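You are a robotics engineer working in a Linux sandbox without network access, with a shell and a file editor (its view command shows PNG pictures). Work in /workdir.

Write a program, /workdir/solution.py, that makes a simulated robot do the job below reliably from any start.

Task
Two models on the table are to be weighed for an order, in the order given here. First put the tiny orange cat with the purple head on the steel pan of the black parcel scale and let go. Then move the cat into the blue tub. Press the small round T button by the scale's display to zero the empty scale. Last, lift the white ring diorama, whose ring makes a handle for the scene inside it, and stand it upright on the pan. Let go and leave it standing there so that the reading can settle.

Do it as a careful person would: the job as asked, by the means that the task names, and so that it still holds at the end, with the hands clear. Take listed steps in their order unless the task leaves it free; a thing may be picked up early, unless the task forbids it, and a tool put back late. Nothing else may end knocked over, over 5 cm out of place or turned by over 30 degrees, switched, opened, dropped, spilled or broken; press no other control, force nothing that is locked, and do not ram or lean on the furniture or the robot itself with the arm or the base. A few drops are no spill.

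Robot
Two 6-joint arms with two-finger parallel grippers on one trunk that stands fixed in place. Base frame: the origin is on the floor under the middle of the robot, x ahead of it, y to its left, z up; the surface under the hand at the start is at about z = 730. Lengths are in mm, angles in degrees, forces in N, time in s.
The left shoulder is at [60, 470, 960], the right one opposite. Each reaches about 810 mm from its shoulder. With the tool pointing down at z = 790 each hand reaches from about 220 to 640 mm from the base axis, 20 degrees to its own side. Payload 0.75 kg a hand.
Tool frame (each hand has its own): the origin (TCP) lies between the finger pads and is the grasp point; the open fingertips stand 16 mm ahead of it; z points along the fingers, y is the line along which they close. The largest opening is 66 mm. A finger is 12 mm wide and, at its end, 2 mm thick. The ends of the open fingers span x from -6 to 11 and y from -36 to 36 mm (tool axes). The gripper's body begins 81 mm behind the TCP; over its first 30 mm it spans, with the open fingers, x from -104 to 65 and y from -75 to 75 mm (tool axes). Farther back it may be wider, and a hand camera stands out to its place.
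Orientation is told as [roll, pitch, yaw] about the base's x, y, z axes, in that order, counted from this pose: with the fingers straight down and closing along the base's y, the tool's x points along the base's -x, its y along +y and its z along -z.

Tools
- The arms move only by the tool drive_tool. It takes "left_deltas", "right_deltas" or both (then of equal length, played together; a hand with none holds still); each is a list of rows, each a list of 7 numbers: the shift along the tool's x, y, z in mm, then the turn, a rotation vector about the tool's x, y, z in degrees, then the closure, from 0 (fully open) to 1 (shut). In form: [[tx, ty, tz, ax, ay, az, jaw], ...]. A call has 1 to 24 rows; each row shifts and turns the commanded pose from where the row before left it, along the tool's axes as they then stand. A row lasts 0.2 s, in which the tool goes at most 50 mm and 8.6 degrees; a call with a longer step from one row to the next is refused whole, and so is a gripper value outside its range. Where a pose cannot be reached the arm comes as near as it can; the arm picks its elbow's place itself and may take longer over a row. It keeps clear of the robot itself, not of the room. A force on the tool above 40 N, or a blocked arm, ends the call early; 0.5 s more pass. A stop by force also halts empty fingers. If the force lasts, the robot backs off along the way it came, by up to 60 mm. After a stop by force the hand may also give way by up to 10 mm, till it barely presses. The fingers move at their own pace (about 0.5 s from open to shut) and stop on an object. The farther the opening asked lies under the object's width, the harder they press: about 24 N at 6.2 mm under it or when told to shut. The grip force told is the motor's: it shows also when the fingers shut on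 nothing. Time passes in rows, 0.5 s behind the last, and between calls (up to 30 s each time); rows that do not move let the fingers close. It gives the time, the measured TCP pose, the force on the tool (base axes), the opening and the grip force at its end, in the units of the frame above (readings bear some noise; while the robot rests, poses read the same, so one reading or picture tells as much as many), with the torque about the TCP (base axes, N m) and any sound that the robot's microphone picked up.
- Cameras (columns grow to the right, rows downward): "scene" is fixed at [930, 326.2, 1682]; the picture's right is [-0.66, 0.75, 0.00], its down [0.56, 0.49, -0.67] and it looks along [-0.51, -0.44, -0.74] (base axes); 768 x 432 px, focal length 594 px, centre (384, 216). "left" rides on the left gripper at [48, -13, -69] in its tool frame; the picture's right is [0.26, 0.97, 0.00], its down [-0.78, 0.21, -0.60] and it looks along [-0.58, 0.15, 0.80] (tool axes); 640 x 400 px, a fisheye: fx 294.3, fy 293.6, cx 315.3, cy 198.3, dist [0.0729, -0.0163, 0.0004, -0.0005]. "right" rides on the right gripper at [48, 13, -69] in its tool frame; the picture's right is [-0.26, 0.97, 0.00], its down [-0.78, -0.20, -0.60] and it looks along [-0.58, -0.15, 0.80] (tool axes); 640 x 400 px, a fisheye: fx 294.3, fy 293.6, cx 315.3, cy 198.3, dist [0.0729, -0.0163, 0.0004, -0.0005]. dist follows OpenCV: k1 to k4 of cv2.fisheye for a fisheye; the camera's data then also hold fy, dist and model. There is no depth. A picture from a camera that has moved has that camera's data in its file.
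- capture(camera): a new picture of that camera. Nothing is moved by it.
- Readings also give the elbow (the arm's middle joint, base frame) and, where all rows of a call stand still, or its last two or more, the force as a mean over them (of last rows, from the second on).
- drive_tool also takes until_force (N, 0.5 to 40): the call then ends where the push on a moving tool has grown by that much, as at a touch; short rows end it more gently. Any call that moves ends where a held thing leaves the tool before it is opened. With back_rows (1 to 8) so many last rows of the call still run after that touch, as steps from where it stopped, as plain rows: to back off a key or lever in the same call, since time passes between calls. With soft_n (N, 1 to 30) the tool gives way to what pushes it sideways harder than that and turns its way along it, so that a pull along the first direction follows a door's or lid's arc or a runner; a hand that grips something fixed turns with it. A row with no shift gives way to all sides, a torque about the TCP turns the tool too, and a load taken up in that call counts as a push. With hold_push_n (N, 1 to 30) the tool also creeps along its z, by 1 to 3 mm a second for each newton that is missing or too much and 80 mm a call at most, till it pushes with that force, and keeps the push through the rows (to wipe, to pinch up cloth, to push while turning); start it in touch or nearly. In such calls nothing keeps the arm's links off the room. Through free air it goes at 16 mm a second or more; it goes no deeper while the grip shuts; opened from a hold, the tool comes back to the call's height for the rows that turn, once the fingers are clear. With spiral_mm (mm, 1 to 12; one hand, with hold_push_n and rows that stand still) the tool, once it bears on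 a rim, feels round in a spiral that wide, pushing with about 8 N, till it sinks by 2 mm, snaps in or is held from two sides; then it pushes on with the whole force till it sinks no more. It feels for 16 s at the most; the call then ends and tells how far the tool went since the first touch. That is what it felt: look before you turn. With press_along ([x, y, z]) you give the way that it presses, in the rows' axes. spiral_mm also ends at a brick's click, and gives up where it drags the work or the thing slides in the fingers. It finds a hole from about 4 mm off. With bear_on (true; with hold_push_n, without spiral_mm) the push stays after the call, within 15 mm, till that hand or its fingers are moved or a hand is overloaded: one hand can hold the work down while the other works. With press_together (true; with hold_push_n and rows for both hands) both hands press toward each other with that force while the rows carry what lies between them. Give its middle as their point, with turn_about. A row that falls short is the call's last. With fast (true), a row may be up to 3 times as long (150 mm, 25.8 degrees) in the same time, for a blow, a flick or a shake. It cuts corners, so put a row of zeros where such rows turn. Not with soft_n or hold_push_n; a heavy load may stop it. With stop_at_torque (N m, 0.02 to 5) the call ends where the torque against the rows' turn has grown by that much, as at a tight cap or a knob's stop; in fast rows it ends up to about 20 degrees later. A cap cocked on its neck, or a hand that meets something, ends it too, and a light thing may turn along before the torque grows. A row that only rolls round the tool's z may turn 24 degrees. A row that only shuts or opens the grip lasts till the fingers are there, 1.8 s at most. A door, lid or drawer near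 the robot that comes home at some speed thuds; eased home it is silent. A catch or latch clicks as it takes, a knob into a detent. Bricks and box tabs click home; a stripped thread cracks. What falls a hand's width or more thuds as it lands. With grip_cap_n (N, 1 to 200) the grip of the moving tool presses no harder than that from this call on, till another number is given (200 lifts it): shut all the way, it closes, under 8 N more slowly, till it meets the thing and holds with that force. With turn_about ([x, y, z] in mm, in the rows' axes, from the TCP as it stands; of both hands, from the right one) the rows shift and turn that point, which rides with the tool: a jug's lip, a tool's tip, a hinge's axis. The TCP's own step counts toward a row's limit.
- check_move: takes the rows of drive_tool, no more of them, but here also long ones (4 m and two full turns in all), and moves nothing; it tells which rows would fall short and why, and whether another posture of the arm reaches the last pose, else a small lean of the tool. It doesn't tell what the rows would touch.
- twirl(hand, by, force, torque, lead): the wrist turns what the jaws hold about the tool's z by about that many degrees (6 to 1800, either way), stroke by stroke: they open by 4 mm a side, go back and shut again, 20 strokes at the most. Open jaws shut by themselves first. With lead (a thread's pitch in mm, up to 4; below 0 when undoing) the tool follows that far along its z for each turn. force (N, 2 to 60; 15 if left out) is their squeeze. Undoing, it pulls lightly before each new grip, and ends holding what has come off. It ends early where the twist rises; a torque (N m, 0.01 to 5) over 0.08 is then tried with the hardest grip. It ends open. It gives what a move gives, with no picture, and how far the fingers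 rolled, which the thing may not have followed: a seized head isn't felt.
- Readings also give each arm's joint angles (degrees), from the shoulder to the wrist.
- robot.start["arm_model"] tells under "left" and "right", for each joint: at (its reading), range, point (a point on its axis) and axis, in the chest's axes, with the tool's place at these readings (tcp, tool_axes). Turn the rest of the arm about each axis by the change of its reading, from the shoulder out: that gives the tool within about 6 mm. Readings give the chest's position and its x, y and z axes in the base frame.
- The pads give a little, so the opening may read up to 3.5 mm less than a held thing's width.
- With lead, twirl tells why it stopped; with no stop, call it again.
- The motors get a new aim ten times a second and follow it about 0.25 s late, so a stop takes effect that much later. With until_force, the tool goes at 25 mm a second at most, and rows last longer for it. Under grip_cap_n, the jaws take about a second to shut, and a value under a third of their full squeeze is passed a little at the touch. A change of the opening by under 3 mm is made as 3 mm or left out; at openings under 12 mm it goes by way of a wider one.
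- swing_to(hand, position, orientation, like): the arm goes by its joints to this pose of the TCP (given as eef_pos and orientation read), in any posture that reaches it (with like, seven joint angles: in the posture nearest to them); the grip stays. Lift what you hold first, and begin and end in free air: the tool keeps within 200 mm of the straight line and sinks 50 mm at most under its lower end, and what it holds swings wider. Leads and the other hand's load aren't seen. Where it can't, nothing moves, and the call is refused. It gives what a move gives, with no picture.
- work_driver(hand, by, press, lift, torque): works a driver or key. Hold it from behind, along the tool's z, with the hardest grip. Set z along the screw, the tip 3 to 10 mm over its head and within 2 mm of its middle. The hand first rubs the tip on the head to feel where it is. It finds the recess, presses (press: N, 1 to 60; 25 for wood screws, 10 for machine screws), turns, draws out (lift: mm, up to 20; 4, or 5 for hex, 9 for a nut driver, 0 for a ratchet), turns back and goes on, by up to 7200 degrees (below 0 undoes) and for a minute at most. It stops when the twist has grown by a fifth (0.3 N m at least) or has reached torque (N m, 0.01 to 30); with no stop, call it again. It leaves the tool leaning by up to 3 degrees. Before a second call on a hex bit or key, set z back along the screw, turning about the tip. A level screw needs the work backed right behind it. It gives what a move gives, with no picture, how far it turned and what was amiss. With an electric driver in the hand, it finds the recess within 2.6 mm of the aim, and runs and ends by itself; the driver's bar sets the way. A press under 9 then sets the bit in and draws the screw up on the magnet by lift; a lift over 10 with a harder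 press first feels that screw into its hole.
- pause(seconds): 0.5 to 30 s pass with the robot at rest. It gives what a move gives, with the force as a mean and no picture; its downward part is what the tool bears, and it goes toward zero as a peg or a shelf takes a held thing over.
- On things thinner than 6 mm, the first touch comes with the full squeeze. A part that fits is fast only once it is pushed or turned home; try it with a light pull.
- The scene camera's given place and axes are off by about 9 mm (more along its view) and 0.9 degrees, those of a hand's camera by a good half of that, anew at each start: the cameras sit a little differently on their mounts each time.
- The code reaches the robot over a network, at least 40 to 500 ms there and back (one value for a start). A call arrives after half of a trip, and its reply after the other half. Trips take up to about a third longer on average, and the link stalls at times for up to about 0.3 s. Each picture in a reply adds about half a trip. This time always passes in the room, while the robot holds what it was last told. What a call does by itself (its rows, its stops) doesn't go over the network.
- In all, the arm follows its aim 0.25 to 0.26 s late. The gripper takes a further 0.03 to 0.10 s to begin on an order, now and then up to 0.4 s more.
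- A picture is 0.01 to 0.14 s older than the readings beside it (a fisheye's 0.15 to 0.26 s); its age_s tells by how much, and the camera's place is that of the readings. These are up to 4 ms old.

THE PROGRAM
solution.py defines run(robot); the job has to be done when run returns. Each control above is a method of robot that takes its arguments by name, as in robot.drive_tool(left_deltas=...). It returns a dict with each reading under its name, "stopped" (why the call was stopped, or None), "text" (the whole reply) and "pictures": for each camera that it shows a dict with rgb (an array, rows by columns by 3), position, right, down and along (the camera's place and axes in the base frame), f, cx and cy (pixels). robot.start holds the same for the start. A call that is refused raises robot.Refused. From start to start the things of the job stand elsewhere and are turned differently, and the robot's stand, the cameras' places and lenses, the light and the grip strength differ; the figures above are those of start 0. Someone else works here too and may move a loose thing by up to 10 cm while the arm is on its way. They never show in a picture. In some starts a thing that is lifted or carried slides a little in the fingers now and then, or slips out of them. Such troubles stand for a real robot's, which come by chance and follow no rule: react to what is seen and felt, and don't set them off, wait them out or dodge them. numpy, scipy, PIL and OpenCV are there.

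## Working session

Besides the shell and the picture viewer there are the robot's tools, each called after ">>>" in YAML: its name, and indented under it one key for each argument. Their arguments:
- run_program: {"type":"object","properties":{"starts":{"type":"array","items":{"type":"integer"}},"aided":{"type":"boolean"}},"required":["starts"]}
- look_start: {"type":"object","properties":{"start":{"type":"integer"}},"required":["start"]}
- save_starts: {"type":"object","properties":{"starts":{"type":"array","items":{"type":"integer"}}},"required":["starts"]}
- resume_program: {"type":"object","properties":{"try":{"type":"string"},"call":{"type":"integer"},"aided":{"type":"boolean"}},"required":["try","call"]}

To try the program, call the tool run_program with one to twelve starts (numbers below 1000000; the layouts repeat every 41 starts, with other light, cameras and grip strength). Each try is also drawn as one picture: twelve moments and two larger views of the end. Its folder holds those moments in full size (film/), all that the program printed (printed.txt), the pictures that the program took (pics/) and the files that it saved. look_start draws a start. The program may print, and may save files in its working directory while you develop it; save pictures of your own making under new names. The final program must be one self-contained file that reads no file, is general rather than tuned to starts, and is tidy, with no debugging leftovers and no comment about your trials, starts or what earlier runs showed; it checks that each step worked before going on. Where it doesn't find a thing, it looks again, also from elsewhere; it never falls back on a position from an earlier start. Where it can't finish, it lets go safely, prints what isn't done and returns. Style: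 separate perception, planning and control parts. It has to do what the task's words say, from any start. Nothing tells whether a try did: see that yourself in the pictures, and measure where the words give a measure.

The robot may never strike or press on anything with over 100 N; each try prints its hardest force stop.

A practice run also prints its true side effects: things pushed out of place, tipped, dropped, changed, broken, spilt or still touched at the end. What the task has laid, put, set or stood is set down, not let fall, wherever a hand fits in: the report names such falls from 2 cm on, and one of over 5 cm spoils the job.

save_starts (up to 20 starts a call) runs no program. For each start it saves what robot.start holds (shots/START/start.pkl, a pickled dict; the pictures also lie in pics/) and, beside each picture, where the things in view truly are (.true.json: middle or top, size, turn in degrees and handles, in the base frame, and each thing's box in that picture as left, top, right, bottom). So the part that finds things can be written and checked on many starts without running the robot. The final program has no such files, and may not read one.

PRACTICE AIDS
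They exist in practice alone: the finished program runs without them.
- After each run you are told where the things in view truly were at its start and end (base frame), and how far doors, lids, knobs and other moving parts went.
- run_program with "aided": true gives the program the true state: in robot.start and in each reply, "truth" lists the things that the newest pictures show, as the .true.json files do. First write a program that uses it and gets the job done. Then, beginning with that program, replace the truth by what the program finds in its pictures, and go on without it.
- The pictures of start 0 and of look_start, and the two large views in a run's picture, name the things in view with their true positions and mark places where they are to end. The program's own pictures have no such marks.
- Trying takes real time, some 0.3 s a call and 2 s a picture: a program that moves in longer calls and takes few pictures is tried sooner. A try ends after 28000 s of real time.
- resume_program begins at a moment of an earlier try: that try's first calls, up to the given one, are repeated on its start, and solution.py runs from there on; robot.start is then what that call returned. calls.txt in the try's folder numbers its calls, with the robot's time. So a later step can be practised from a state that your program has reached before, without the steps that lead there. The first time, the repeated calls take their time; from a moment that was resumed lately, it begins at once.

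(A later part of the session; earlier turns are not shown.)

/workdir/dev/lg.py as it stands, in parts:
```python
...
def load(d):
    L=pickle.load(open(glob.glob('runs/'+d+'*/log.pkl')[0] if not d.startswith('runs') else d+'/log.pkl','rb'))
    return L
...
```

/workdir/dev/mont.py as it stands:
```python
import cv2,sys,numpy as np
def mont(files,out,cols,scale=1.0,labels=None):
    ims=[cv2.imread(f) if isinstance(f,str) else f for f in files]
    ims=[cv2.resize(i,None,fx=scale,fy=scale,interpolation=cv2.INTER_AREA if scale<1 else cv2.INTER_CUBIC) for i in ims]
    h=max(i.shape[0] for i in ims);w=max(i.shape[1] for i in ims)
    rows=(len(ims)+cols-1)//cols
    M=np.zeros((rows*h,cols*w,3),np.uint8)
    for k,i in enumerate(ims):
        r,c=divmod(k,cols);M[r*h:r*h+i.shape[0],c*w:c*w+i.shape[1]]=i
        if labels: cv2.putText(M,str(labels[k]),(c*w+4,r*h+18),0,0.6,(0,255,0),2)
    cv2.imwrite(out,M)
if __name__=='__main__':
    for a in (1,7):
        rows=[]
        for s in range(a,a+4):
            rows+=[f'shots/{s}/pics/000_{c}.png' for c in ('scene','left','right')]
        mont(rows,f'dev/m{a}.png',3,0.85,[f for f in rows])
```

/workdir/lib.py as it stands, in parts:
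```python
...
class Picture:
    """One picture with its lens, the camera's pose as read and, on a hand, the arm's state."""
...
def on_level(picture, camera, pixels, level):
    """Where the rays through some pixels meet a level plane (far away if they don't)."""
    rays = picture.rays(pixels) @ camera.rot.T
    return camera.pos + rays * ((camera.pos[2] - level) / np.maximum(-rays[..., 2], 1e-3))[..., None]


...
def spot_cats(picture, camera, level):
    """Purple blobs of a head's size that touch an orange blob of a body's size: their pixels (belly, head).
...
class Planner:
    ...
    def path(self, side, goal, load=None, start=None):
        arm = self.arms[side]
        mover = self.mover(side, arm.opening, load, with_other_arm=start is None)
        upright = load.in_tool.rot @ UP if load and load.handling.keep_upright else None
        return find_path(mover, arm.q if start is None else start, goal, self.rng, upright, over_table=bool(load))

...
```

View /workdir/dev/a.png

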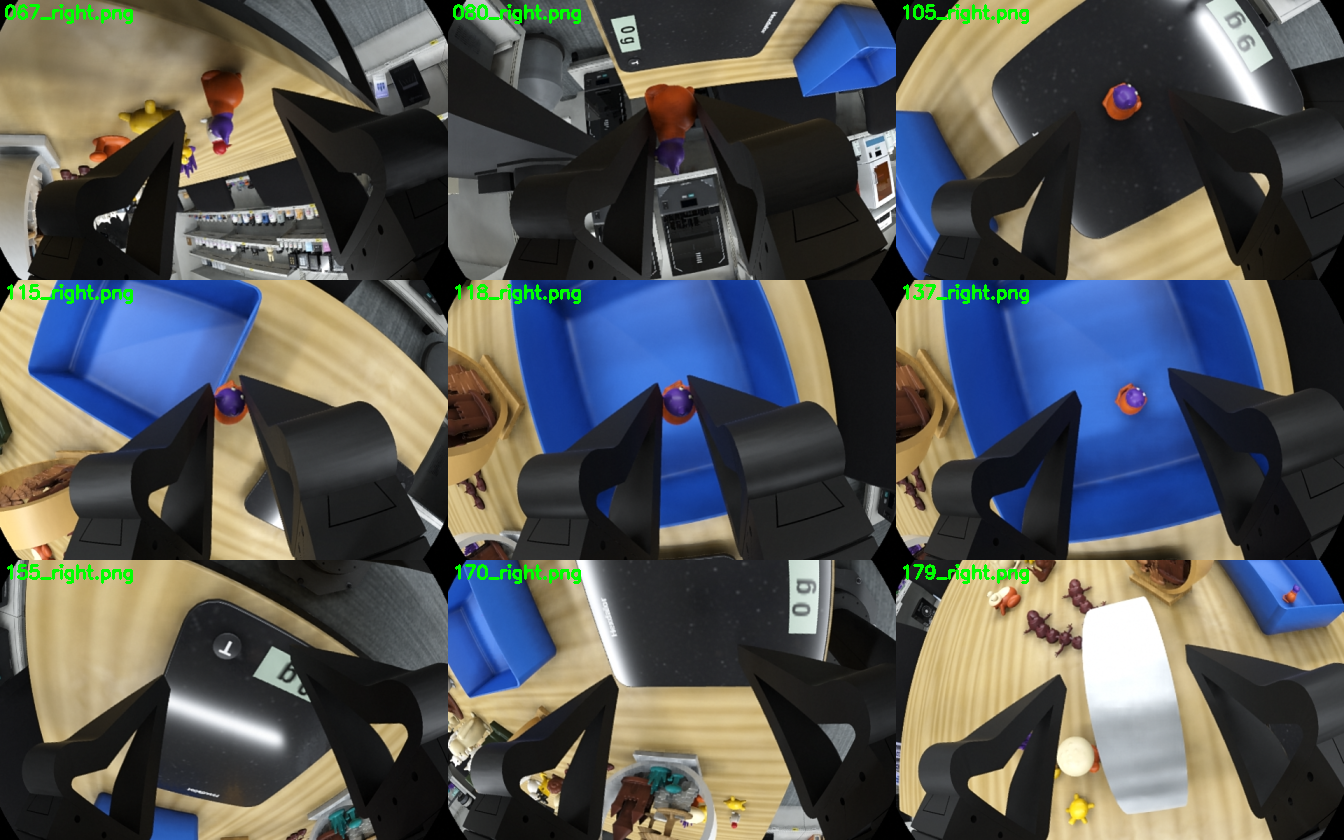

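```bash
cd /workdir && python3 - <<'E'
import sys;sys.path[:0]=['dev']
from mont import mont
import json
f=['runs/014_start123/pics/%s.png'%n for n in '067_right 080_right 105_right 115_right 118_right 137_right 155_right 170_right 179_right'.split()]
mont(f,'dev/a.png',3,0.7,[x[-13:] for x in f])
f=['runs/014_start129/pics/%s.png'%n for n in '068_right 078_right 099_right 111_right 117_right 127_right 133_right 148_right 161_right'.split()]
mont(f,'dev/b.png',3,0.7,[x[-13:] for x in f])
E
for s in 123 129; do awk '{printf "%s %s %s;", $1,$2,substr($4,1,3)}' runs/014_start$s/calls.txt | cut -c500-2600; echo; done
```

```text
.9 cap;43 127.0 dri;44 127.1 cap;45 127.3 cap;46 130.4 dri;47 130.5 cap;48 130.9 cap;49 134.0 dri;50 134.1 cap;51 138.5 dri;52 138.6 cap;53 142.4 dri;54 144.4 dri;55 147.2 dri;56 150.7 dri;57 157.4 dri;58 158.8 dri;59 158.9 cap;60 164.6 dri;61 165.7 dri;62 165.8 cap;63 169.9 dri;64 169.9 cap;65 172.6 dri;66 173.8 dri;67 174.9 dri;68 176.1 dri;69 177.3 dri;70 178.5 dri;71 179.8 dri;72 180.9 dri;73 182.1 dri;74 183.1 dri;75 185.3 dri;76 188.9 dri;77 188.9 cap;78 191.7 pau;79 209.4 dri;80 209.4 cap;81 215.0 dri;82 215.0 cap;83 218.8 dri;84 218.8 cap;85 221.3 dri;86 222.8 dri;87 224.4 dri;88 227.4 dri;89 230.6 dri;90 236.2 dri;91 238.2 dri;92 238.2 cap;93 244.1 dri;94 245.7 dri;95 245.8 cap;96 247.6 dri;97 249.0 dri;98 251.4 dri;99 252.6 dri;100 253.7 dri;101 254.9 dri;102 256.1 dri;103 257.2 dri;104 258.4 dri;105 259.6 dri;106 260.8 dri;107 261.9 dri;108 263.1 dri;109 264.1 dri;110 266.5 dri;111 269.6 dri;112 269.9 cap;113 272.7 pau;114 274.2 dri;115 277.7 dri;116 277.7 cap;117 278.3 cap;118 282.2 dri;119 282.3 cap;120 282.8 cap;121 286.6 dri;122 286.6 cap;123 287.1 cap;124 290.9 dri;125 290.9 cap;126 294.3 dri;127 295.9 dri;128 297.5 dri;129 297.5 cap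;130 299.5 dri;131 301.4 dri;132 302.8 dri;133 304.6 dri;134 305.8 dri;135 307.0 dri;136 308.1 dri;137 309.3 dri;138 310.3 dri;139 314.9 dri;140 316.8 dri;141 321.6 dri;142 321.6 cap;143 322.0 cap;144 325.8 dri;145 325.9 cap;146 329.5 dri;147 329.5 cap;148 332.6 dri;149 332.7 cap;150 336.3 dri;151 336.3 cap;152 339.1 dri;153 341.1 dri;154 343.8 dri;155 346.6 dri;156 348.2 dri;157 349.4 swi;158 354.7 dri;159 360.1 dri;160 361.3 dri;161 366.9 dri;162 370.7 dri;163 371.0 cap;164 377.4 dri;165 381.2 dri;166 384.4 dri;167 384.5 cap;168 384.9 cap;169 388.4 dri;170 388.5 cap;171 391.6 dri;172 391.6 cap;173 394.7 dri;174 394.8 cap;175 398.2 dri;176 398.3 cap;177 401.4 dri;178 401.5 cap;179 404.3 dri;180 405.9 dri;181 408.6 dri;182 411.5 dri;183 413.1 dri;184 414.2 swi;185 419.6 dri;186 425.0 dri;187 426.0 dri;188 431.6 dri;189 435.6 dri;190 435.7 cap;191 442.0 dri;192 446.0 dri;193 449.0 dri;194 449.1 cap;195 449.5 cap;196 452.9

.3 dri;43 134.6 cap;44 138.2 dri;45 138.5 cap;46 139.2 cap;47 142.6 dri;48 142.8 cap;49 145.1 dri;50 148.7 dri;51 149.0 cap;52 152.1 dri;53 154.1 dri;54 157.1 dri;55 161.4 dri;56 166.9 dri;57 167.2 cap;58 173.1 dri;59 173.3 cap;60 176.6 dri;61 177.9 dri;62 179.3 dri;63 180.7 dri;64 182.1 dri;65 183.5 dri;66 184.8 dri;67 186.0 dri;68 188.4 dri;69 192.3 dri;70 192.6 cap;71 195.8 pau;72 209.2 dri;73 209.4 cap;74 212.8 dri;75 213.0 cap;76 216.9 dri;77 217.1 cap;78 220.1 dri;79 222.1 dri;80 225.5 dri;81 228.2 dri;82 230.0 dri;83 231.8 dri;84 233.2 swi;85 238.8 dri;86 243.7 dri;87 244.0 cap;88 244.6 cap;89 250.9 dri;90 256.4 dri;91 261.4 dri;92 261.7 cap;93 267.9 dri;94 271.4 dri;95 271.6 cap;96 272.1 cap;97 276.3 dri;98 276.5 cap;99 280.8 dri;100 281.0 cap;101 285.1 dri;102 285.4 cap;103 289.1 dri;104 292.0 dri;105 293.6 dri;106 295.2 dri;107 295.4 cap;108 298.0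 dri;109 299.6 dri;110 301.3 dri;111 304.5 dri;112 308.1 dri;113 313.9 dri;114 316.9 dri;115 317.1 cap;116 317.9 cap;117 323.7 dri;118 325.7 dri;119 325.9 cap;120 331.8 dri;121 332.1 cap;122 335.1 dri;123 336.4 dri;124 337.8 dri;125 339.2 dri;126 340.5 dri;127 341.9 dri;128 343.5 dri;129 344.9 dri;130 346.3 dri;131 348.8 dri;132 352.4 dri;133 352.7 cap;134 355.7 pau;135 357.4 dri;136 360.7 dri;137 360.9 cap;138 361.8 cap;139 366.3 dri;140 366.6 cap;141 370.7 dri;142 370.9 cap;143 371.9 cap;144 375.9 dri;145 376.1 cap;146 379.9 dri;147 380.1 cap;148 382.3 dri;149 384.3 dri;150 386.2 dri;151 387.6 dri;152 388.9 dri;153 390.3 dri;154 391.6 dri;155 392.8 dri;156 397.2 dri;157 398.9 dri;158 404.9 dri;159 405.9 dri;160 409.1 dri;161 409.4 cap;162 409.9 cap;163 413.2 dri;164 413.5 cap;165 414.0 cap;166 417.3 dri;167 417.6 cap;168 418.0 cap;169 421.4 dri;170 421.6 cap;171 422.0 cap;172 425.2 dri;173 425.4 cap;174 427.4 dri;175 428.9 dri;176 430.5 dri;177 433.9 dri;178 435.7 dri;179 435.9 cap;180 438.9 dri;181 440.8 dri;182 443.8 dri;183 447.2 dri;184 452.7 dri;185 452.9 cap;186 453.4 cap;187 459.2 dri;188 459.5 cap;189 460.0 cap;190 462.7 dri;191 464.0 dri;192 465.4 dri;193 466.7 dri;194 468.1 dri;195 469.3 dri;196 471.6
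```

View /workdir/dev/a.png

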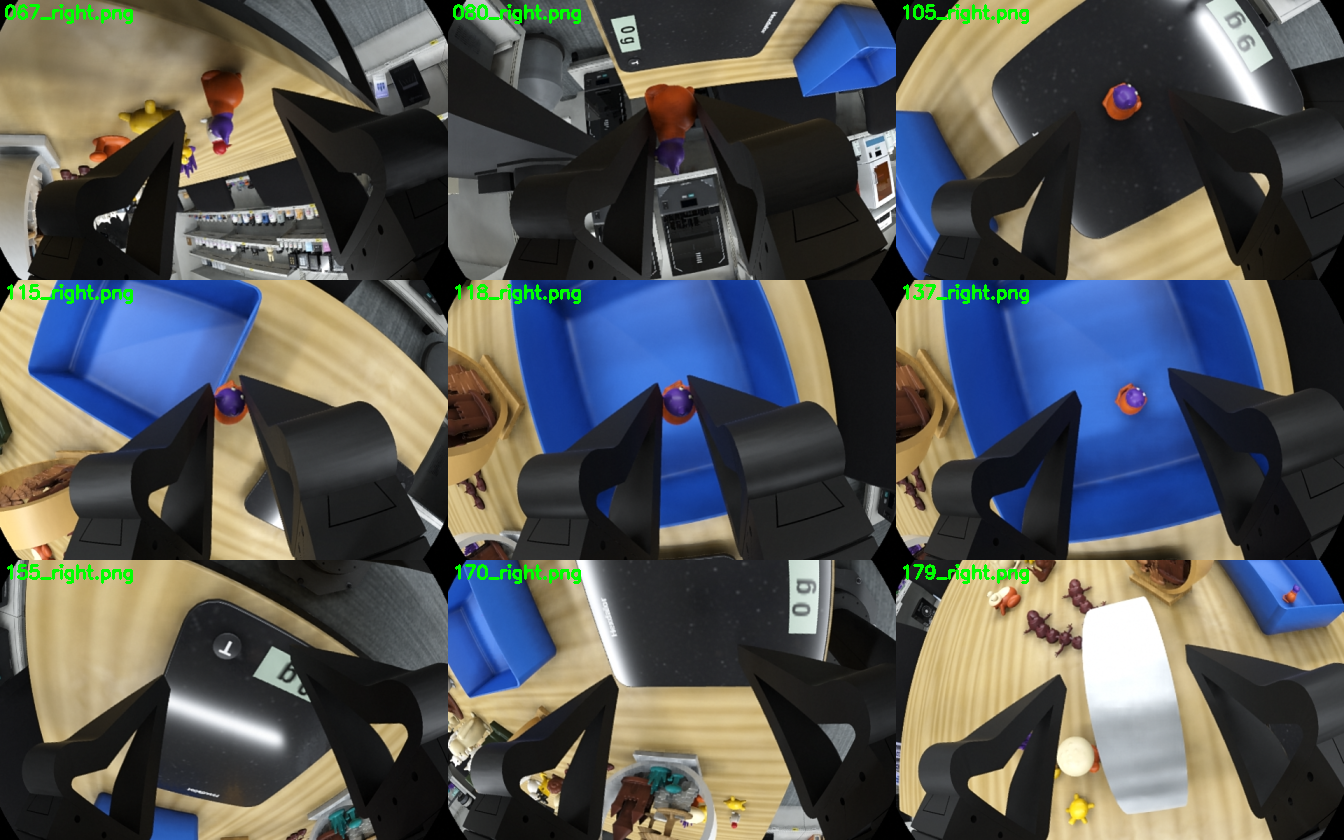

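View /workdir/dev/b.png

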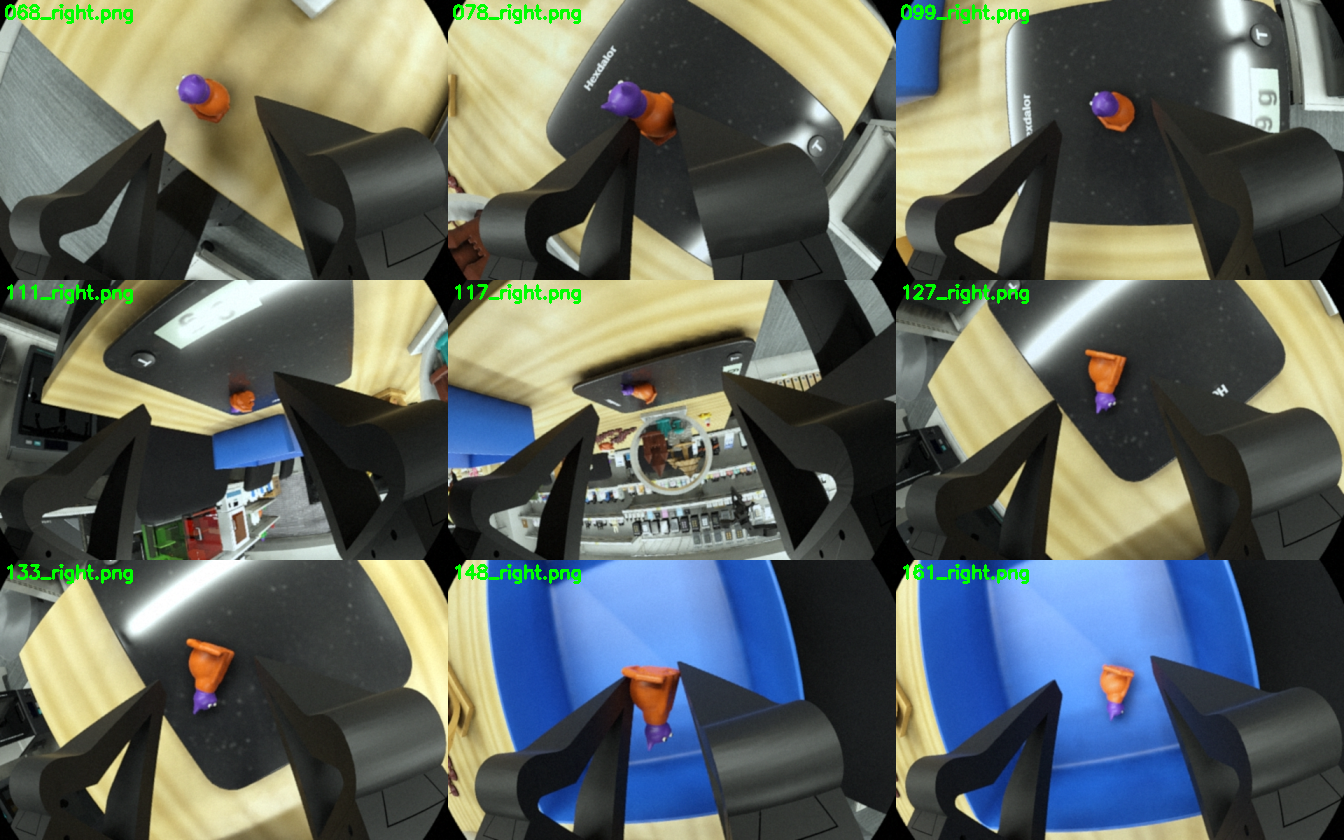

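```bash
cd /workdir && cp solution.py dev/solution_014.py && cat > solution.py <<'E'
def run(robot):
    s = robot.start
    print({k: s[k] for k in s if k.startswith("right_") or k in ("time_s", "stopped", "heard")})
    for cam in ("right", "scene", "right", "scene", "right", "scene"):
        r = robot.capture(camera=cam)
        print(r["time_s"], cam, r.get("heard"), [(t["name"], t["centre"]) for t in r.get("truth") or [] if "cat" in t["name"]])
E
```

```text
(no output)
```

>>> resume_program:
  try: "014_start132"
  call: 95
  aided: true

```text
start 132: the program crashed; ended at 252 s after 1 calls; force stops 0; side effects: cat was dropped, not set down; model cat was let fall 69 cm into its place; picture: runs/015_start132/film.png
truly, at the start (base frame, mm): model cat middle [277.0, 216.0, 750.0], turned -157.0 degrees; parcel scale pan top [388.0, -170.0, 748.0], turned -90.0 degrees; sorting tub middle [675.0, -238.0, 770.0], turned -20.0 degrees; parcel scale tare button middle [284.0, -225.0, 749.0], slid to -0.0 (shut 0.0, open 2.0); ring diorama middle [435.0, 54.0, 829.0], turned -171.0 degrees; model mushroom middle [415.0, 173.0, 761.0], turned -105.0 degrees; model turtle middle [336.0, 192.0, 738.0], turned -121.0 degrees; model frog middle [400.0, 240.0, 745.0], turned -142.0 degrees; model penguin middle [335.0, 250.0, 747.0], turned -144.0 degrees; parcel scale middle [370.0, -170.0, 739.0], turned -90.0 degrees; model crystal middle [445.0, 279.0, 751.0], turned -139.0 degrees; first jointed lizard sixth link middle [560.0, 152.0, 735.0], turned to -14.0 degrees (shut -30.0, open 30.0); second jointed lizard sixth link middle [595.0, 120.0, 735.0], turned to -14.0 degrees (shut -30.0, open 30.0); first jointed lizard fifth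 link middle [588.0, 164.0, 736.0], turned to -22.0 degrees (shut -30.0, open 30.0); second jointed lizard fifth link middle [622.0, 121.0, 735.0], turned to -22.0 degrees (shut -30.0, open 30.0); first jointed lizard fourth link middle [610.0, 183.0, 736.0], turned to -16.0 degrees (shut -30.0, open 30.0)
truly, at the end (base frame, mm): model cat middle [172.0, -43.0, 56.0], turned -78.0 degrees; parcel scale pan top [388.0, -170.0, 748.0], turned -90.0 degrees; sorting tub middle [675.0, -238.0, 770.0], turned -20.0 degrees; parcel scale tare button middle [284.0, -225.0, 749.0], slid to -0.0 (shut 0.0, open 2.0); ring diorama middle [435.0, 54.0, 829.0], turned -171.0 degrees; parcel scale middle [370.0, -170.0, 739.0], turned -90.0 degrees; model mushroom middle [415.0, 173.0, 761.0], turned -105.0 degrees; model turtle middle [336.0, 192.0, 738.0], turned -121.0 degrees; model crystal middle [445.0, 279.0, 751.0], turned -139.0 degrees; model penguin middle [335.0, 250.0, 747.0], turned -144.0 degrees; model frog middle [400.0, 240.0, 745.0], turned -142.0 degrees; second jointed lizard sixth link middle [595.0, 120.0, 735.0], turned to -14.0 degrees (shut -30.0, open 30.0); first jointed lizard sixth link middle [560.0, 152.0, 735.0], turned to -14.0 degrees (shut -30.0, open 30.0); second jointed lizard fifth link middle [622.0, 121.0, 735.0], turned to -22.0 degrees (shut -30.0, open 30.0); first jointed lizard fifth link middle [588.0, 164.0, 736.0], turned to -22.0 degrees (shut -30.0, open 30.0)
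truly, parts that move: parcel scale tare button slides from 0 (shut) to 2 (open) mm: -0 at the start, -0 to -0 on the way, -0 at the end; first jointed lizard sixth link turns from -30 (shut) to 30 (open) degrees: -14 at the start, -14 to -14 on the way, -14 at the end; second jointed lizard sixth link turns from -30 (shut) to 30 (open) degrees: -14 at the start, -14 to -14 on the way, -14 at the end; first jointed lizard fifth link turns from -30 (shut) to 30 (open) degrees: -22 at the start, -22 to -22 on the way, -22 at the end; second jointed lizard fifth link turns from -30 (shut) to 30 (open) degrees: -22 at the start, -22 to -22 on the way, -22 at the end; first jointed lizard fourth link turns from -30 (shut) to 30 (open) degrees: -16 at the start, -16 to -16 on the way, -16 at the end; first jointed lizard second link turns from -30 (shut) to 30 (open) degrees: 18 at the start, 18 to 18 on the way, 18 at the end; first jointed lizard third link turns from -30 (shut) to 30 (open) degrees: 8 at the start, 8 to 8 on the way, 8 at the end
{'stopped': 'stopped in row 6 (right hand): the held thing left the tool; the commanded pose is now the measured one', 'time_s': 251.8, 'right_eef_pos': [307.6, -160.7, 786.9], 'right_orientation': [1.3, -42.2, -178.3], 'right_wrist_force': [1.9, 1.1, 0.3], 'right_ft_torque': [0.1, 0.1, -0.03], 'right_grip_width': 0.0, 'right_grasp_force': 26.2, 'right_joint angles': [39.8, 47.2, 0.0, 81.0, 23.4, 88.2, -150.9], 'right_elbow': [260.0, -302.9, 1119.8], 'heard': 'thud'}
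Traceback (most recent call last):
  File "solution.py", line 6, in run
    print(r["time_s"], cam, r.get("heard"), [(t["name"], t["centre"]) for t in r.get("truth") or [] if "cat" in t["name"]])
          ~^^^^^^^^^^
KeyError: 'time_s'
```

>>> resume_program:
  try: "014_start132"
  call: 96
  aided: true

```text
start 132: the program crashed; ended at 254 s after 1 calls; force stops 0; side effects: cat was dropped, not set down; model cat was let fall 69 cm into its place; picture: runs/016_start132/film.png
truly, at the start (base frame, mm): model cat middle [277.0, 216.0, 750.0], turned -157.0 degrees; parcel scale pan top [388.0, -170.0, 748.0], turned -90.0 degrees; sorting tub middle [675.0, -238.0, 770.0], turned -20.0 degrees; parcel scale tare button middle [284.0, -225.0, 749.0], slid to -0.0 (shut 0.0, open 2.0); ring diorama middle [435.0, 54.0, 829.0], turned -171.0 degrees; model mushroom middle [415.0, 173.0, 761.0], turned -105.0 degrees; model turtle middle [336.0, 192.0, 738.0], turned -121.0 degrees; model frog middle [400.0, 240.0, 745.0], turned -142.0 degrees; model penguin middle [335.0, 250.0, 747.0], turned -144.0 degrees; parcel scale middle [370.0, -170.0, 739.0], turned -90.0 degrees; model crystal middle [445.0, 279.0, 751.0], turned -139.0 degrees; first jointed lizard sixth link middle [560.0, 152.0, 735.0], turned to -14.0 degrees (shut -30.0, open 30.0); second jointed lizard sixth link middle [595.0, 120.0, 735.0], turned to -14.0 degrees (shut -30.0, open 30.0); first jointed lizard fifth link middle [588.0, 164.0, 736.0], turned to -22.0 degrees (shut -30.0, open 30.0); second jointed lizard fifth link middle [622.0, 121.0, 735.0], turned to -22.0 degrees (shut -30.0, open 30.0); first jointed lizard fourth link middle [610.0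, 183.0, 736.0], turned to -16.0 degrees (shut -30.0, open 30.0)
truly, at the end (base frame, mm): parcel scale pan top [388.0, -170.0, 748.0], turned -90.0 degrees; sorting tub middle [675.0, -238.0, 770.0], turned -20.0 degrees; parcel scale tare button middle [284.0, -225.0, 749.0], slid to -0.0 (shut 0.0, open 2.0); ring diorama middle [435.0, 54.0, 829.0], turned -171.0 degrees; parcel scale middle [370.0, -170.0, 739.0], turned -90.0 degrees; model mushroom middle [415.0, 173.0, 761.0], turned -105.0 degrees; model turtle middle [336.0, 192.0, 738.0], turned -121.0 degrees; model crystal middle [445.0, 279.0, 751.0], turned -139.0 degrees; model penguin middle [335.0, 250.0, 747.0], turned -144.0 degrees; model frog middle [400.0, 240.0, 745.0], turned -142.0 degrees; second jointed lizard sixth link middle [595.0, 120.0, 735.0], turned to -14.0 degrees (shut -30.0, open 30.0); first jointed lizard sixth link middle [560.0, 152.0, 735.0], turned to -14.0 degrees (shut -30.0, open 30.0); second jointed lizard fifth link middle [622.0, 121.0, 735.0], turned to -22.0 degrees (shut -30.0, open 30.0); first jointed lizard fifth link middle [588.0, 164.0, 736.0], turned to -22.0 degrees (shut -30.0, open 30.0)
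truly, parts that move: parcel scale tare button slides from 0 (shut) to 2 (open) mm: -0 at the start, -0 to -0 on the way, -0 at the end; first jointed lizard sixth link turns from -30 (shut) to 30 (open) degrees: -14 at the start, -14 to -14 on the way, -14 at the end; second jointed lizard sixth link turns from -30 (shut) to 30 (open) degrees: -14 at the start, -14 to -14 on the way, -14 at the end; first jointed lizard fifth link turns from -30 (shut) to 30 (open) degrees: -22 at the start, -22 to -22 on the way, -22 at the end; second jointed lizard fifth link turns from -30 (shut) to 30 (open) degrees: -22 at the start, -22 to -22 on the way, -22 at the end; first jointed lizard fourth link turns from -30 (shut) to 30 (open) degrees: -16 at the start, -16 to -16 on the way, -16 at the end
{'stopped': None, 'time_s': 253.3, 'right_eef_pos': [307.6, -160.4, 786.9], 'right_orientation': [1.3, -42.2, -178.3], 'right_wrist_force': [-4.3, -2.9, 0.6], 'right_mean force': [-3.08, -2.33, 0.17], 'right_ft_torque': [0.1, -0.46, -0.18], 'right_grip_width': 47.9, 'right_grasp_force': 0.1, 'right_joint angles': [39.8, 47.2, 0.0, 80.9, 23.4, 88.2, -150.9], 'right_elbow': [260.0, -302.8, 1120.1]}
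Traceback (most recent call last):
  File "solution.py", line 6, in run
    print(r["time_s"], cam, r.get("heard"), [(t["name"], t["centre"]) for t in r.get("truth") or [] if "cat" in t["name"]])
          ~^^^^^^^^^^
KeyError: 'time_s'
```

```bash
cd /workdir && cp dev/solution_014.py solution.py && ls -d runs/01[5-9]* && ls runs/01[5-9]*/pics
```

```text
runs/015_start132
runs/016_start132
runs/015_start132/pics:
124_right.json
124_right.png

runs/016_start132/pics:
126_right.json
126_right.png
```

```bash
cd /workdir && cat > solution.py <<'E'
def run(robot):
    s = robot.start
    print({k: s[k] for k in s if k.startswith("right_") or k in ("time_s", "stopped", "heard")})
    r = robot.capture(camera="right")
    print([t for t in r.get("truth") or [] if "cat" in t["name"]])
E
```

```text
(no output)
```

>>> resume_program:
  try: "014_start132"
  call: 94
  aided: true

```text
start 132: the program ran to its end; ended at 250 s after 1 calls; force stops 0; side effects: cat is still touched; picture: runs/017_start132/film.png
truly, at the start (base frame, mm): model cat middle [277.0, 216.0, 750.0], turned -157.0 degrees; parcel scale pan top [388.0, -170.0, 748.0], turned -90.0 degrees; sorting tub middle [675.0, -238.0, 770.0], turned -20.0 degrees; parcel scale tare button middle [284.0, -225.0, 749.0], slid to -0.0 (shut 0.0, open 2.0); ring diorama middle [435.0, 54.0, 829.0], turned -171.0 degrees; model mushroom middle [415.0, 173.0, 761.0], turned -105.0 degrees; model turtle middle [336.0, 192.0, 738.0], turned -121.0 degrees; model frog middle [400.0, 240.0, 745.0], turned -142.0 degrees; model penguin middle [335.0, 250.0, 747.0], turned -144.0 degrees; parcel scale middle [370.0, -170.0, 739.0], turned -90.0 degrees; model crystal middle [445.0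, 279.0, 751.0], turned -139.0 degrees; first jointed lizard sixth link middle [560.0, 152.0, 735.0], turned to -14.0 degrees (shut -30.0, open 30.0); second jointed lizard sixth link middle [595.0, 120.0, 735.0], turned to -14.0 degrees (shut -30.0, open 30.0); first jointed lizard fifth link middle [588.0, 164.0, 736.0], turned to -22.0 degrees (shut -30.0, open 30.0); second jointed lizard fifth link middle [622.0, 121.0, 735.0], turned to -22.0 degrees (shut -30.0, open 30.0); first jointed lizard fourth link middle [610.0, 183.0, 736.0], turned to -16.0 degrees (shut -30.0, open 30.0)
truly, at the end (base frame, mm): model cat middle [296.0, -153.0, 768.0], turned 51.0 degrees; parcel scale pan top [388.0, -170.0, 748.0], turned -90.0 degrees; sorting tub middle [675.0, -238.0, 770.0], turned -20.0 degrees; parcel scale tare button middle [284.0, -225.0, 749.0], slid to -0.0 (shut 0.0, open 2.0); ring diorama middle [435.0, 54.0, 829.0], turned -171.0 degrees; parcel scale middle [370.0, -170.0, 739.0], turned -90.0 degrees; model mushroom middle [415.0, 173.0, 761.0], turned -105.0 degrees; model turtle middle [336.0, 192.0, 738.0], turned -121.0 degrees; model crystal middle [445.0, 279.0, 751.0], turned -139.0 degrees; model penguin middle [335.0, 250.0, 747.0], turned -144.0 degrees; model frog middle [400.0, 240.0, 745.0], turned -142.0 degrees; second jointed lizard sixth link middle [595.0, 120.0, 735.0], turned to -14.0 degrees (shut -30.0, open 30.0); first jointed lizard sixth link middle [560.0, 152.0, 735.0], turned to -14.0 degrees (shut -30.0, open 30.0); second jointed lizard fifth link middle [622.0, 121.0, 735.0], turned to -22.0 degrees (shut -30.0, open 30.0); first jointed lizard fifth link middle [588.0, 164.0, 736.0], turned to -22.0 degrees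 (shut -30.0, open 30.0); second jointed lizard fourth link middle [648.0, 131.0, 736.0], turned to -16.0 degrees (shut -30.0, open 30.0)
truly, parts that move: parcel scale tare button slides from 0 (shut) to 2 (open) mm: -0 at the start, -0 to -0 on the way, -0 at the end; first jointed lizard sixth link turns from -30 (shut) to 30 (open) degrees: -14 at the start, -14 to -14 on the way, -14 at the end; second jointed lizard sixth link turns from -30 (shut) to 30 (open) degrees: -14 at the start, -14 to -14 on the way, -14 at the end; first jointed lizard fifth link turns from -30 (shut) to 30 (open) degrees: -22 at the start, -22 to -22 on the way, -22 at the end; second jointed lizard fifth link turns from -30 (shut) to 30 (open) degrees: -22 at the start, -22 to -22 on the way, -22 at the end; first jointed lizard fourth link turns from -30 (shut) to 30 (open) degrees: -16 at the start, -16 to -16 on the way, -16 at the end; first jointed lizard second link turns from -30 (shut) to 30 (open) degrees: 18 at the start, 18 to 18 on the way, 18 at the end; first jointed lizard third link turns from -30 (shut) to 30 (open) degrees: 8 at the start, 8 to 8 on the way, 8 at the end
{'stopped': None, 'time_s': 249.6, 'right_eef_pos': [307.7, -159.6, 770.9], 'right_orientation': [0.7, -42.3, -177.7], 'right_wrist_force': [3.2, 1.5, 4.1], 'right_mean force': [1.63, 0.31, 3.79], 'right_ft_torque': [-0.04, -0.16, -0.03], 'right_grip_width': 21.8, 'right_grasp_force': 33.0, 'right_joint angles': [39.8, 49.3, 0.0, 80.5, 23.6, 86.7, -152.0], 'right_elbow': [264.0, -299.8, 1111.1]}
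[{'name': 'model cat', 'centre': [296.0, -153.0, 768.0], 'size': [24.0, 24.0, 40.0], 'yaw': 51.0, 'tilt': 0, 'foot_top_z': [748.0, 788.0]}]
```

>>> resume_program:
  try: "014_start132"
  call: 93
  aided: true

```text
start 132: the program ran to its end; ended at 247 s after 1 calls; force stops 0; side effects: none; picture: runs/018_start132/film.png
truly, at the start (base frame, mm): model cat middle [277.0, 216.0, 750.0], turned -157.0 degrees; parcel scale pan top [388.0, -170.0, 748.0], turned -90.0 degrees; sorting tub middle [675.0, -238.0, 770.0], turned -20.0 degrees; parcel scale tare button middle [284.0, -225.0, 749.0], slid to -0.0 (shut 0.0, open 2.0); ring diorama middle [435.0, 54.0, 829.0], turned -171.0 degrees; model mushroom middle [415.0, 173.0, 761.0], turned -105.0 degrees; model turtle middle [336.0, 192.0, 738.0], turned -121.0 degrees; model frog middle [400.0, 240.0, 745.0], turned -142.0 degrees; model penguin middle [335.0, 250.0, 747.0], turned -144.0 degrees; parcel scale middle [370.0, -170.0, 739.0], turned -90.0 degrees; model crystal middle [445.0, 279.0, 751.0], turned -139.0 degrees; first jointed lizard sixth link middle [560.0, 152.0, 735.0], turned to -14.0 degrees (shut -30.0, open 30.0); second jointed lizard sixth link middle [595.0, 120.0, 735.0], turned to -14.0 degrees (shut -30.0, open 30.0); first jointed lizard fifth link middle [588.0, 164.0, 736.0], turned to -22.0 degrees (shut -30.0, open 30.0); second jointed lizard fifth link middle [622.0, 121.0, 735.0], turned to -22.0 degrees (shut -30.0, open 30.0); first jointed lizard fourth link middle [610.0, 183.0, 736.0], turned to -16.0 degrees (shut -30.0, open 30.0)
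truly, at the end (base frame, mm): model cat middle [298.0, -152.0, 768.0], turned 43.0 degrees; parcel scale pan top [388.0, -170.0, 748.0], turned -90.0 degrees; sorting tub middle [675.0, -238.0, 770.0], turned -20.0 degrees; parcel scale tare button middle [284.0, -225.0, 749.0], slid to -0.0 (shut 0.0, open 2.0); ring diorama middle [435.0, 54.0, 829.0], turned -171.0 degrees; parcel scale middle [370.0, -170.0, 739.0], turned -90.0 degrees; model mushroom middle [415.0, 173.0, 761.0], turned -105.0 degrees; model turtle middle [336.0, 192.0, 738.0], turned -121.0 degrees; model crystal middle [445.0, 279.0, 751.0], turned -139.0 degrees; model penguin middle [335.0, 250.0, 747.0], turned -144.0 degrees; model frog middle [400.0, 240.0, 745.0], turned -142.0 degrees; second jointed lizard sixth link middle [595.0, 120.0, 735.0], turned to -14.0 degrees (shut -30.0, open 30.0); first jointed lizard sixth link middle [560.0, 152.0, 735.0], turned to -14.0 degrees (shut -30.0, open 30.0); second jointed lizard fifth link middle [622.0, 121.0, 735.0], turned to -22.0 degrees (shut -30.0, open 30.0); first jointed lizard fifth link middle [588.0, 164.0, 736.0], turned to -22.0 degrees (shut -30.0, open 30.0); second jointed lizard fourth link middle [648.0, 131.0, 736.0], turned to -16.0 degrees (shut -30.0, open 30.0)
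truly, parts that move: parcel scale tare button slides from 0 (shut) to 2 (open) mm: -0 at the start, -0 to -0 on the way, -0 at the end; first jointed lizard sixth link turns from -30 (shut) to 30 (open) degrees: -14 at the start, -14 to -14 on the way, -14 at the end; second jointed lizard sixth link turns from -30 (shut) to 30 (open) degrees: -14 at the start, -14 to -14 on the way, -14 at the end; first jointed lizard fifth link turns from -30 (shut) to 30 (open) degrees: -22 at the start, -22 to -22 on the way, -22 at the end; second jointed lizard fifth link turns from -30 (shut) to 30 (open) degrees: -22 at the start, -22 to -22 on the way, -22 at the end; first jointed lizard fourth link turns from -30 (shut) to 30 (open) degrees: -16 at the start, -16 to -16 on the way, -16 at the end; first jointed lizard second link turns from -30 (shut) to 30 (open) degrees: 18 at the start, 18 to 18 on the way, 18 at the end; first jointed lizard third link turns from -30 (shut) to 30 (open) degrees: 8 at the start, 8 to 8 on the way, 8 at the end
{'stopped': None, 'time_s': 246.8, 'right_eef_pos': [308.8, -159.1, 773.3], 'right_orientation': [0.5, -41.9, -177.5], 'right_wrist_force': [3.7, 1.8, 5.2], 'right_mean force': [3.45, 1.43, 4.85], 'right_ft_torque': [-0.28, 0.32, 0.18], 'right_grip_width': 47.9, 'right_grasp_force': 0.1, 'right_joint angles': [39.8, 48.9, 0.0, 80.5, 23.5, 86.6, -152.0], 'right_elbow': [264.0, -299.8, 1112.1]}
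[{'name': 'model cat', 'centre': [298.0, -152.0, 768.0], 'size': [24.0, 24.0, 40.0], 'yaw': 43.0, 'tilt': 0, 'foot_top_z': [748.0, 788.0]}]
```

```bash
cd /workdir && cp dev/solution_014.py solution.py && python3 - <<'E'
import sys,glob;sys.path[:0]=['dev']
from mont import mont
import cv2
f=[sorted(glob.glob('runs/%s_start132/pics/*right.png'%n))[-1] for n in ('018','017')]
mont([cv2.imread(x)[60:290,200:480] for x in f],'dev/a.png',2,2.2,f)
E
```

```text
(no output)
```

View /workdir/dev/a.png

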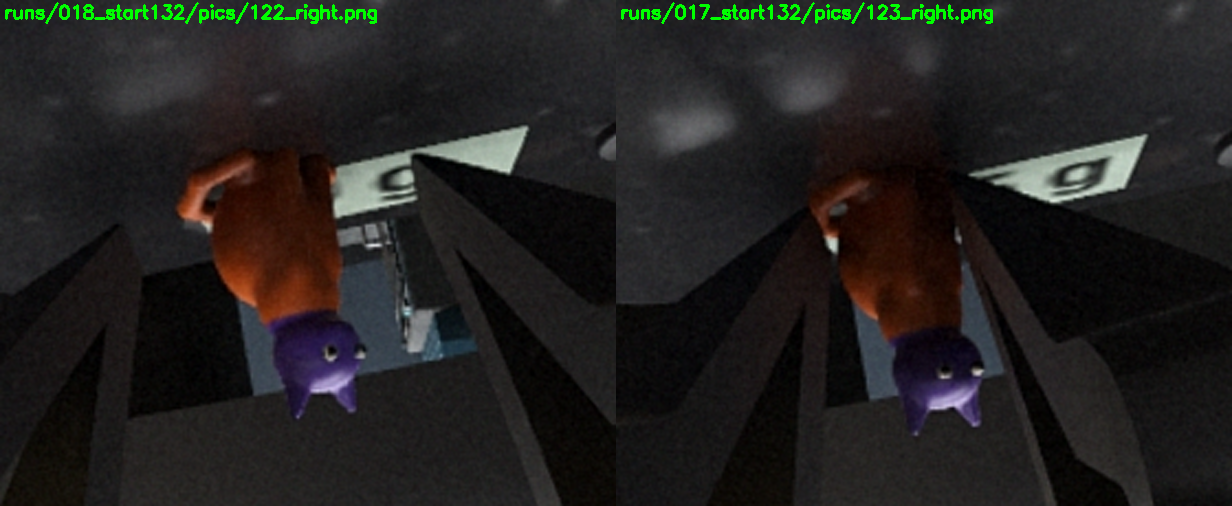

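```bash
cd /workdir && python3 - <<'E'
import sys,glob;sys.path[:0]=['dev','.']
from mont import mont
import cv2,json,numpy as np
from lib import *
f=['runs/014_start132/pics/%s.png'%n for n in '097_left 104_right 109_right 111_right'.split()]
mont(f,'dev/a.png',2,1.0,[x[-13:] for x in f])
for x in f:
    d=json.load(open(x[:-3]+'json'));d['rgb']=cv2.imread(x)[...,::-1]
    p=Picture('right',d)
    sp=spot_cats(p,p.read_pose,lambda q:748.)
    print(x,d['position'],[on_level(p,p.read_pose,s.pixels[0],758).round() for s in sp])
E
```

```text
runs/014_start132/pics/097_left.png [305.1, -63.8, 872.0] []
runs/014_start132/pics/104_right.png [410.1, -46.1, 949.1] [array([ 355., -128.,  758.])]
runs/014_start132/pics/109_right.png [387.5, -134.2, 931.9] [array([ 345., -127.,  758.])]
runs/014_start132/pics/111_right.png [427.9, -195.7, 889.5] [array([ 294., -163.,  758.])]
```

View /workdir/dev/a.png

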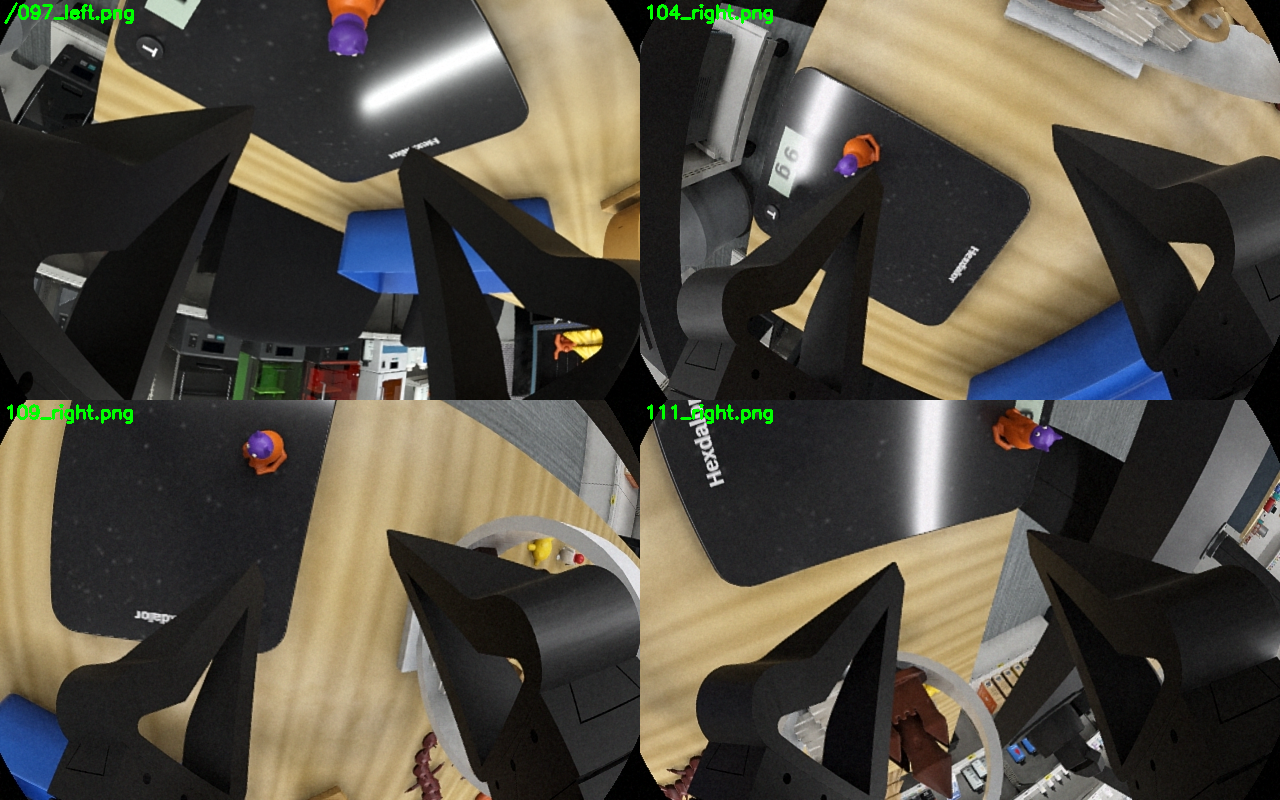

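```bash
cd /workdir && cat > dev/exp3.py <<'E'
import numpy as np
from scipy.spatial.transform import Rotation
def run(robot):
    s = robot.start
    R = Rotation.from_euler("xyz", s["right_orientation"], degrees=True).as_matrix() @ np.diag([-1., 1, -1])
    def tell(tag, r):
        c = robot.capture(camera="right")
        print(tag, r["time_s"], r["right_eef_pos"], r["right_grip_width"], r["right_grasp_force"], r["stopped"], r.get("heard"),
              [(t["centre"], t["tilt"]) for t in c.get("truth") or [] if "cat" in t["name"]])
    steps = np.linspace(1 - 48 / 66, 1, 9)[1:].tolist()
    tell("grip", robot.drive_tool(right_deltas=[[0] * 6 + [x] for x in steps] + [[0] * 6 + [1]] * 2, grip_cap_n=CAP))
    up = (R.T @ [0, 0, 5.0]).tolist()
    tell("lift", robot.drive_tool(right_deltas=[up + [0, 0, 0, 1]] * 12 + [[0] * 6 + [1]] * 3))
    tell("rest", robot.pause(seconds=1.0))
E
(echo "CAP = 6"; cat dev/exp3.py) > solution.py
```

```text
(no output)
```

>>> resume_program:
  try: "014_start132"
  call: 93
  aided: true

```text
start 132: the program ran to its end; ended at 257 s after 6 calls; force stops 0; side effects: cat on the floor; picture: runs/019_start132/film.png
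truly, at the start (base frame, mm): model cat middle [277.0, 216.0, 750.0], turned -157.0 degrees; parcel scale pan top [388.0, -170.0, 748.0], turned -90.0 degrees; sorting tub middle [675.0, -238.0, 770.0], turned -20.0 degrees; parcel scale tare button middle [284.0, -225.0, 749.0], slid to -0.0 (shut 0.0, open 2.0); ring diorama middle [435.0, 54.0, 829.0], turned -171.0 degrees; model mushroom middle [415.0, 173.0, 761.0], turned -105.0 degrees; model turtle middle [336.0, 192.0, 738.0], turned -121.0 degrees; model frog middle [400.0, 240.0, 745.0], turned -142.0 degrees; model penguin middle [335.0, 250.0, 747.0], turned -144.0 degrees; parcel scale middle [370.0, -170.0, 739.0], turned -90.0 degrees; model crystal middle [445.0, 279.0, 751.0], turned -139.0 degrees; first jointed lizard sixth link middle [560.0, 152.0, 735.0], turned to -14.0 degrees (shut -30.0, open 30.0); second jointed lizard sixth link middle [595.0, 120.0, 735.0], turned to -14.0 degrees (shut -30.0, open 30.0); first jointed lizard fifth link middle [588.0, 164.0, 736.0], turned to -22.0 degrees (shut -30.0, open 30.0); second jointed lizard fifth link middle [622.0, 121.0, 735.0], turned to -22.0 degrees (shut -30.0, open 30.0); first jointed lizard fourth link middle [610.0, 183.0, 736.0], turned to -16.0 degrees (shut -30.0, open 30.0)
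truly, at the end (base frame, mm): parcel scale pan top [388.0, -170.0, 748.0], turned -90.0 degrees; sorting tub middle [675.0, -238.0, 770.0], turned -20.0 degrees; parcel scale tare button middle [284.0, -225.0, 749.0], slid to -0.0 (shut 0.0, open 2.0); ring diorama middle [435.0, 54.0, 829.0], turned -171.0 degrees; parcel scale middle [370.0, -170.0, 739.0], turned -90.0 degrees; model mushroom middle [415.0, 173.0, 761.0], turned -105.0 degrees; model crystal middle [445.0, 279.0, 751.0], turned -139.0 degrees; model penguin middle [335.0, 250.0, 747.0], turned -144.0 degrees; model turtle middle [336.0, 192.0, 738.0], turned -121.0 degrees; model frog middle [400.0, 240.0, 745.0], turned -142.0 degrees; first jointed lizard sixth link middle [560.0, 152.0, 735.0], turned to -14.0 degrees (shut -30.0, open 30.0); second jointed lizard sixth link middle [595.0, 120.0, 735.0], turned to -14.0 degrees (shut -30.0, open 30.0); second jointed lizard fifth link middle [622.0, 121.0, 735.0], turned to -22.0 degrees (shut -30.0, open 30.0); first jointed lizard fifth link middle [588.0, 164.0, 736.0], turned to -22.0 degrees (shut -30.0, open 30.0)
truly, parts that move: parcel scale tare button slides from 0 (shut) to 2 (open) mm: -0 at the start, -0 to -0 on the way, -0 at the end; first jointed lizard sixth link turns from -30 (shut) to 30 (open) degrees: -14 at the start, -14 to -14 on the way, -14 at the end; second jointed lizard sixth link turns from -30 (shut) to 30 (open) degrees: -14 at the start, -14 to -14 on the way, -14 at the end; first jointed lizard fifth link turns from -30 (shut) to 30 (open) degrees: -22 at the start, -22 to -22 on the way, -22 at the end; second jointed lizard fifth link turns from -30 (shut) to 30 (open) degrees: -22 at the start,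 -22 to -22 on the way, -22 at the end; first jointed lizard fourth link turns from -30 (shut) to 30 (open) degrees: -16 at the start, -16 to -16 on the way, -16 at the end; second jointed lizard fourth link turns from -30 (shut) to 30 (open) degrees: -16 at the start, -16 to -16 on the way, -16 at the end
grip 250.2 [306.7, -159.6, 770.9] 23.4 5.6 None None [([296.0, -154.0, 768.0], 0)]
lift 254.3 [304.9, -161.7, 815.9] 0.0 0.0 stopped in row 13 (right hand): the held thing left the tool; the commanded pose is now the measured one thud []
rest 256.3 [304.8, -161.7, 816.0] 0.0 20.7 None None []
```

```bash
cd /workdir && (echo "CAP = 200"; cat dev/exp3.py) > solution.py
```

```text
(no output)
```

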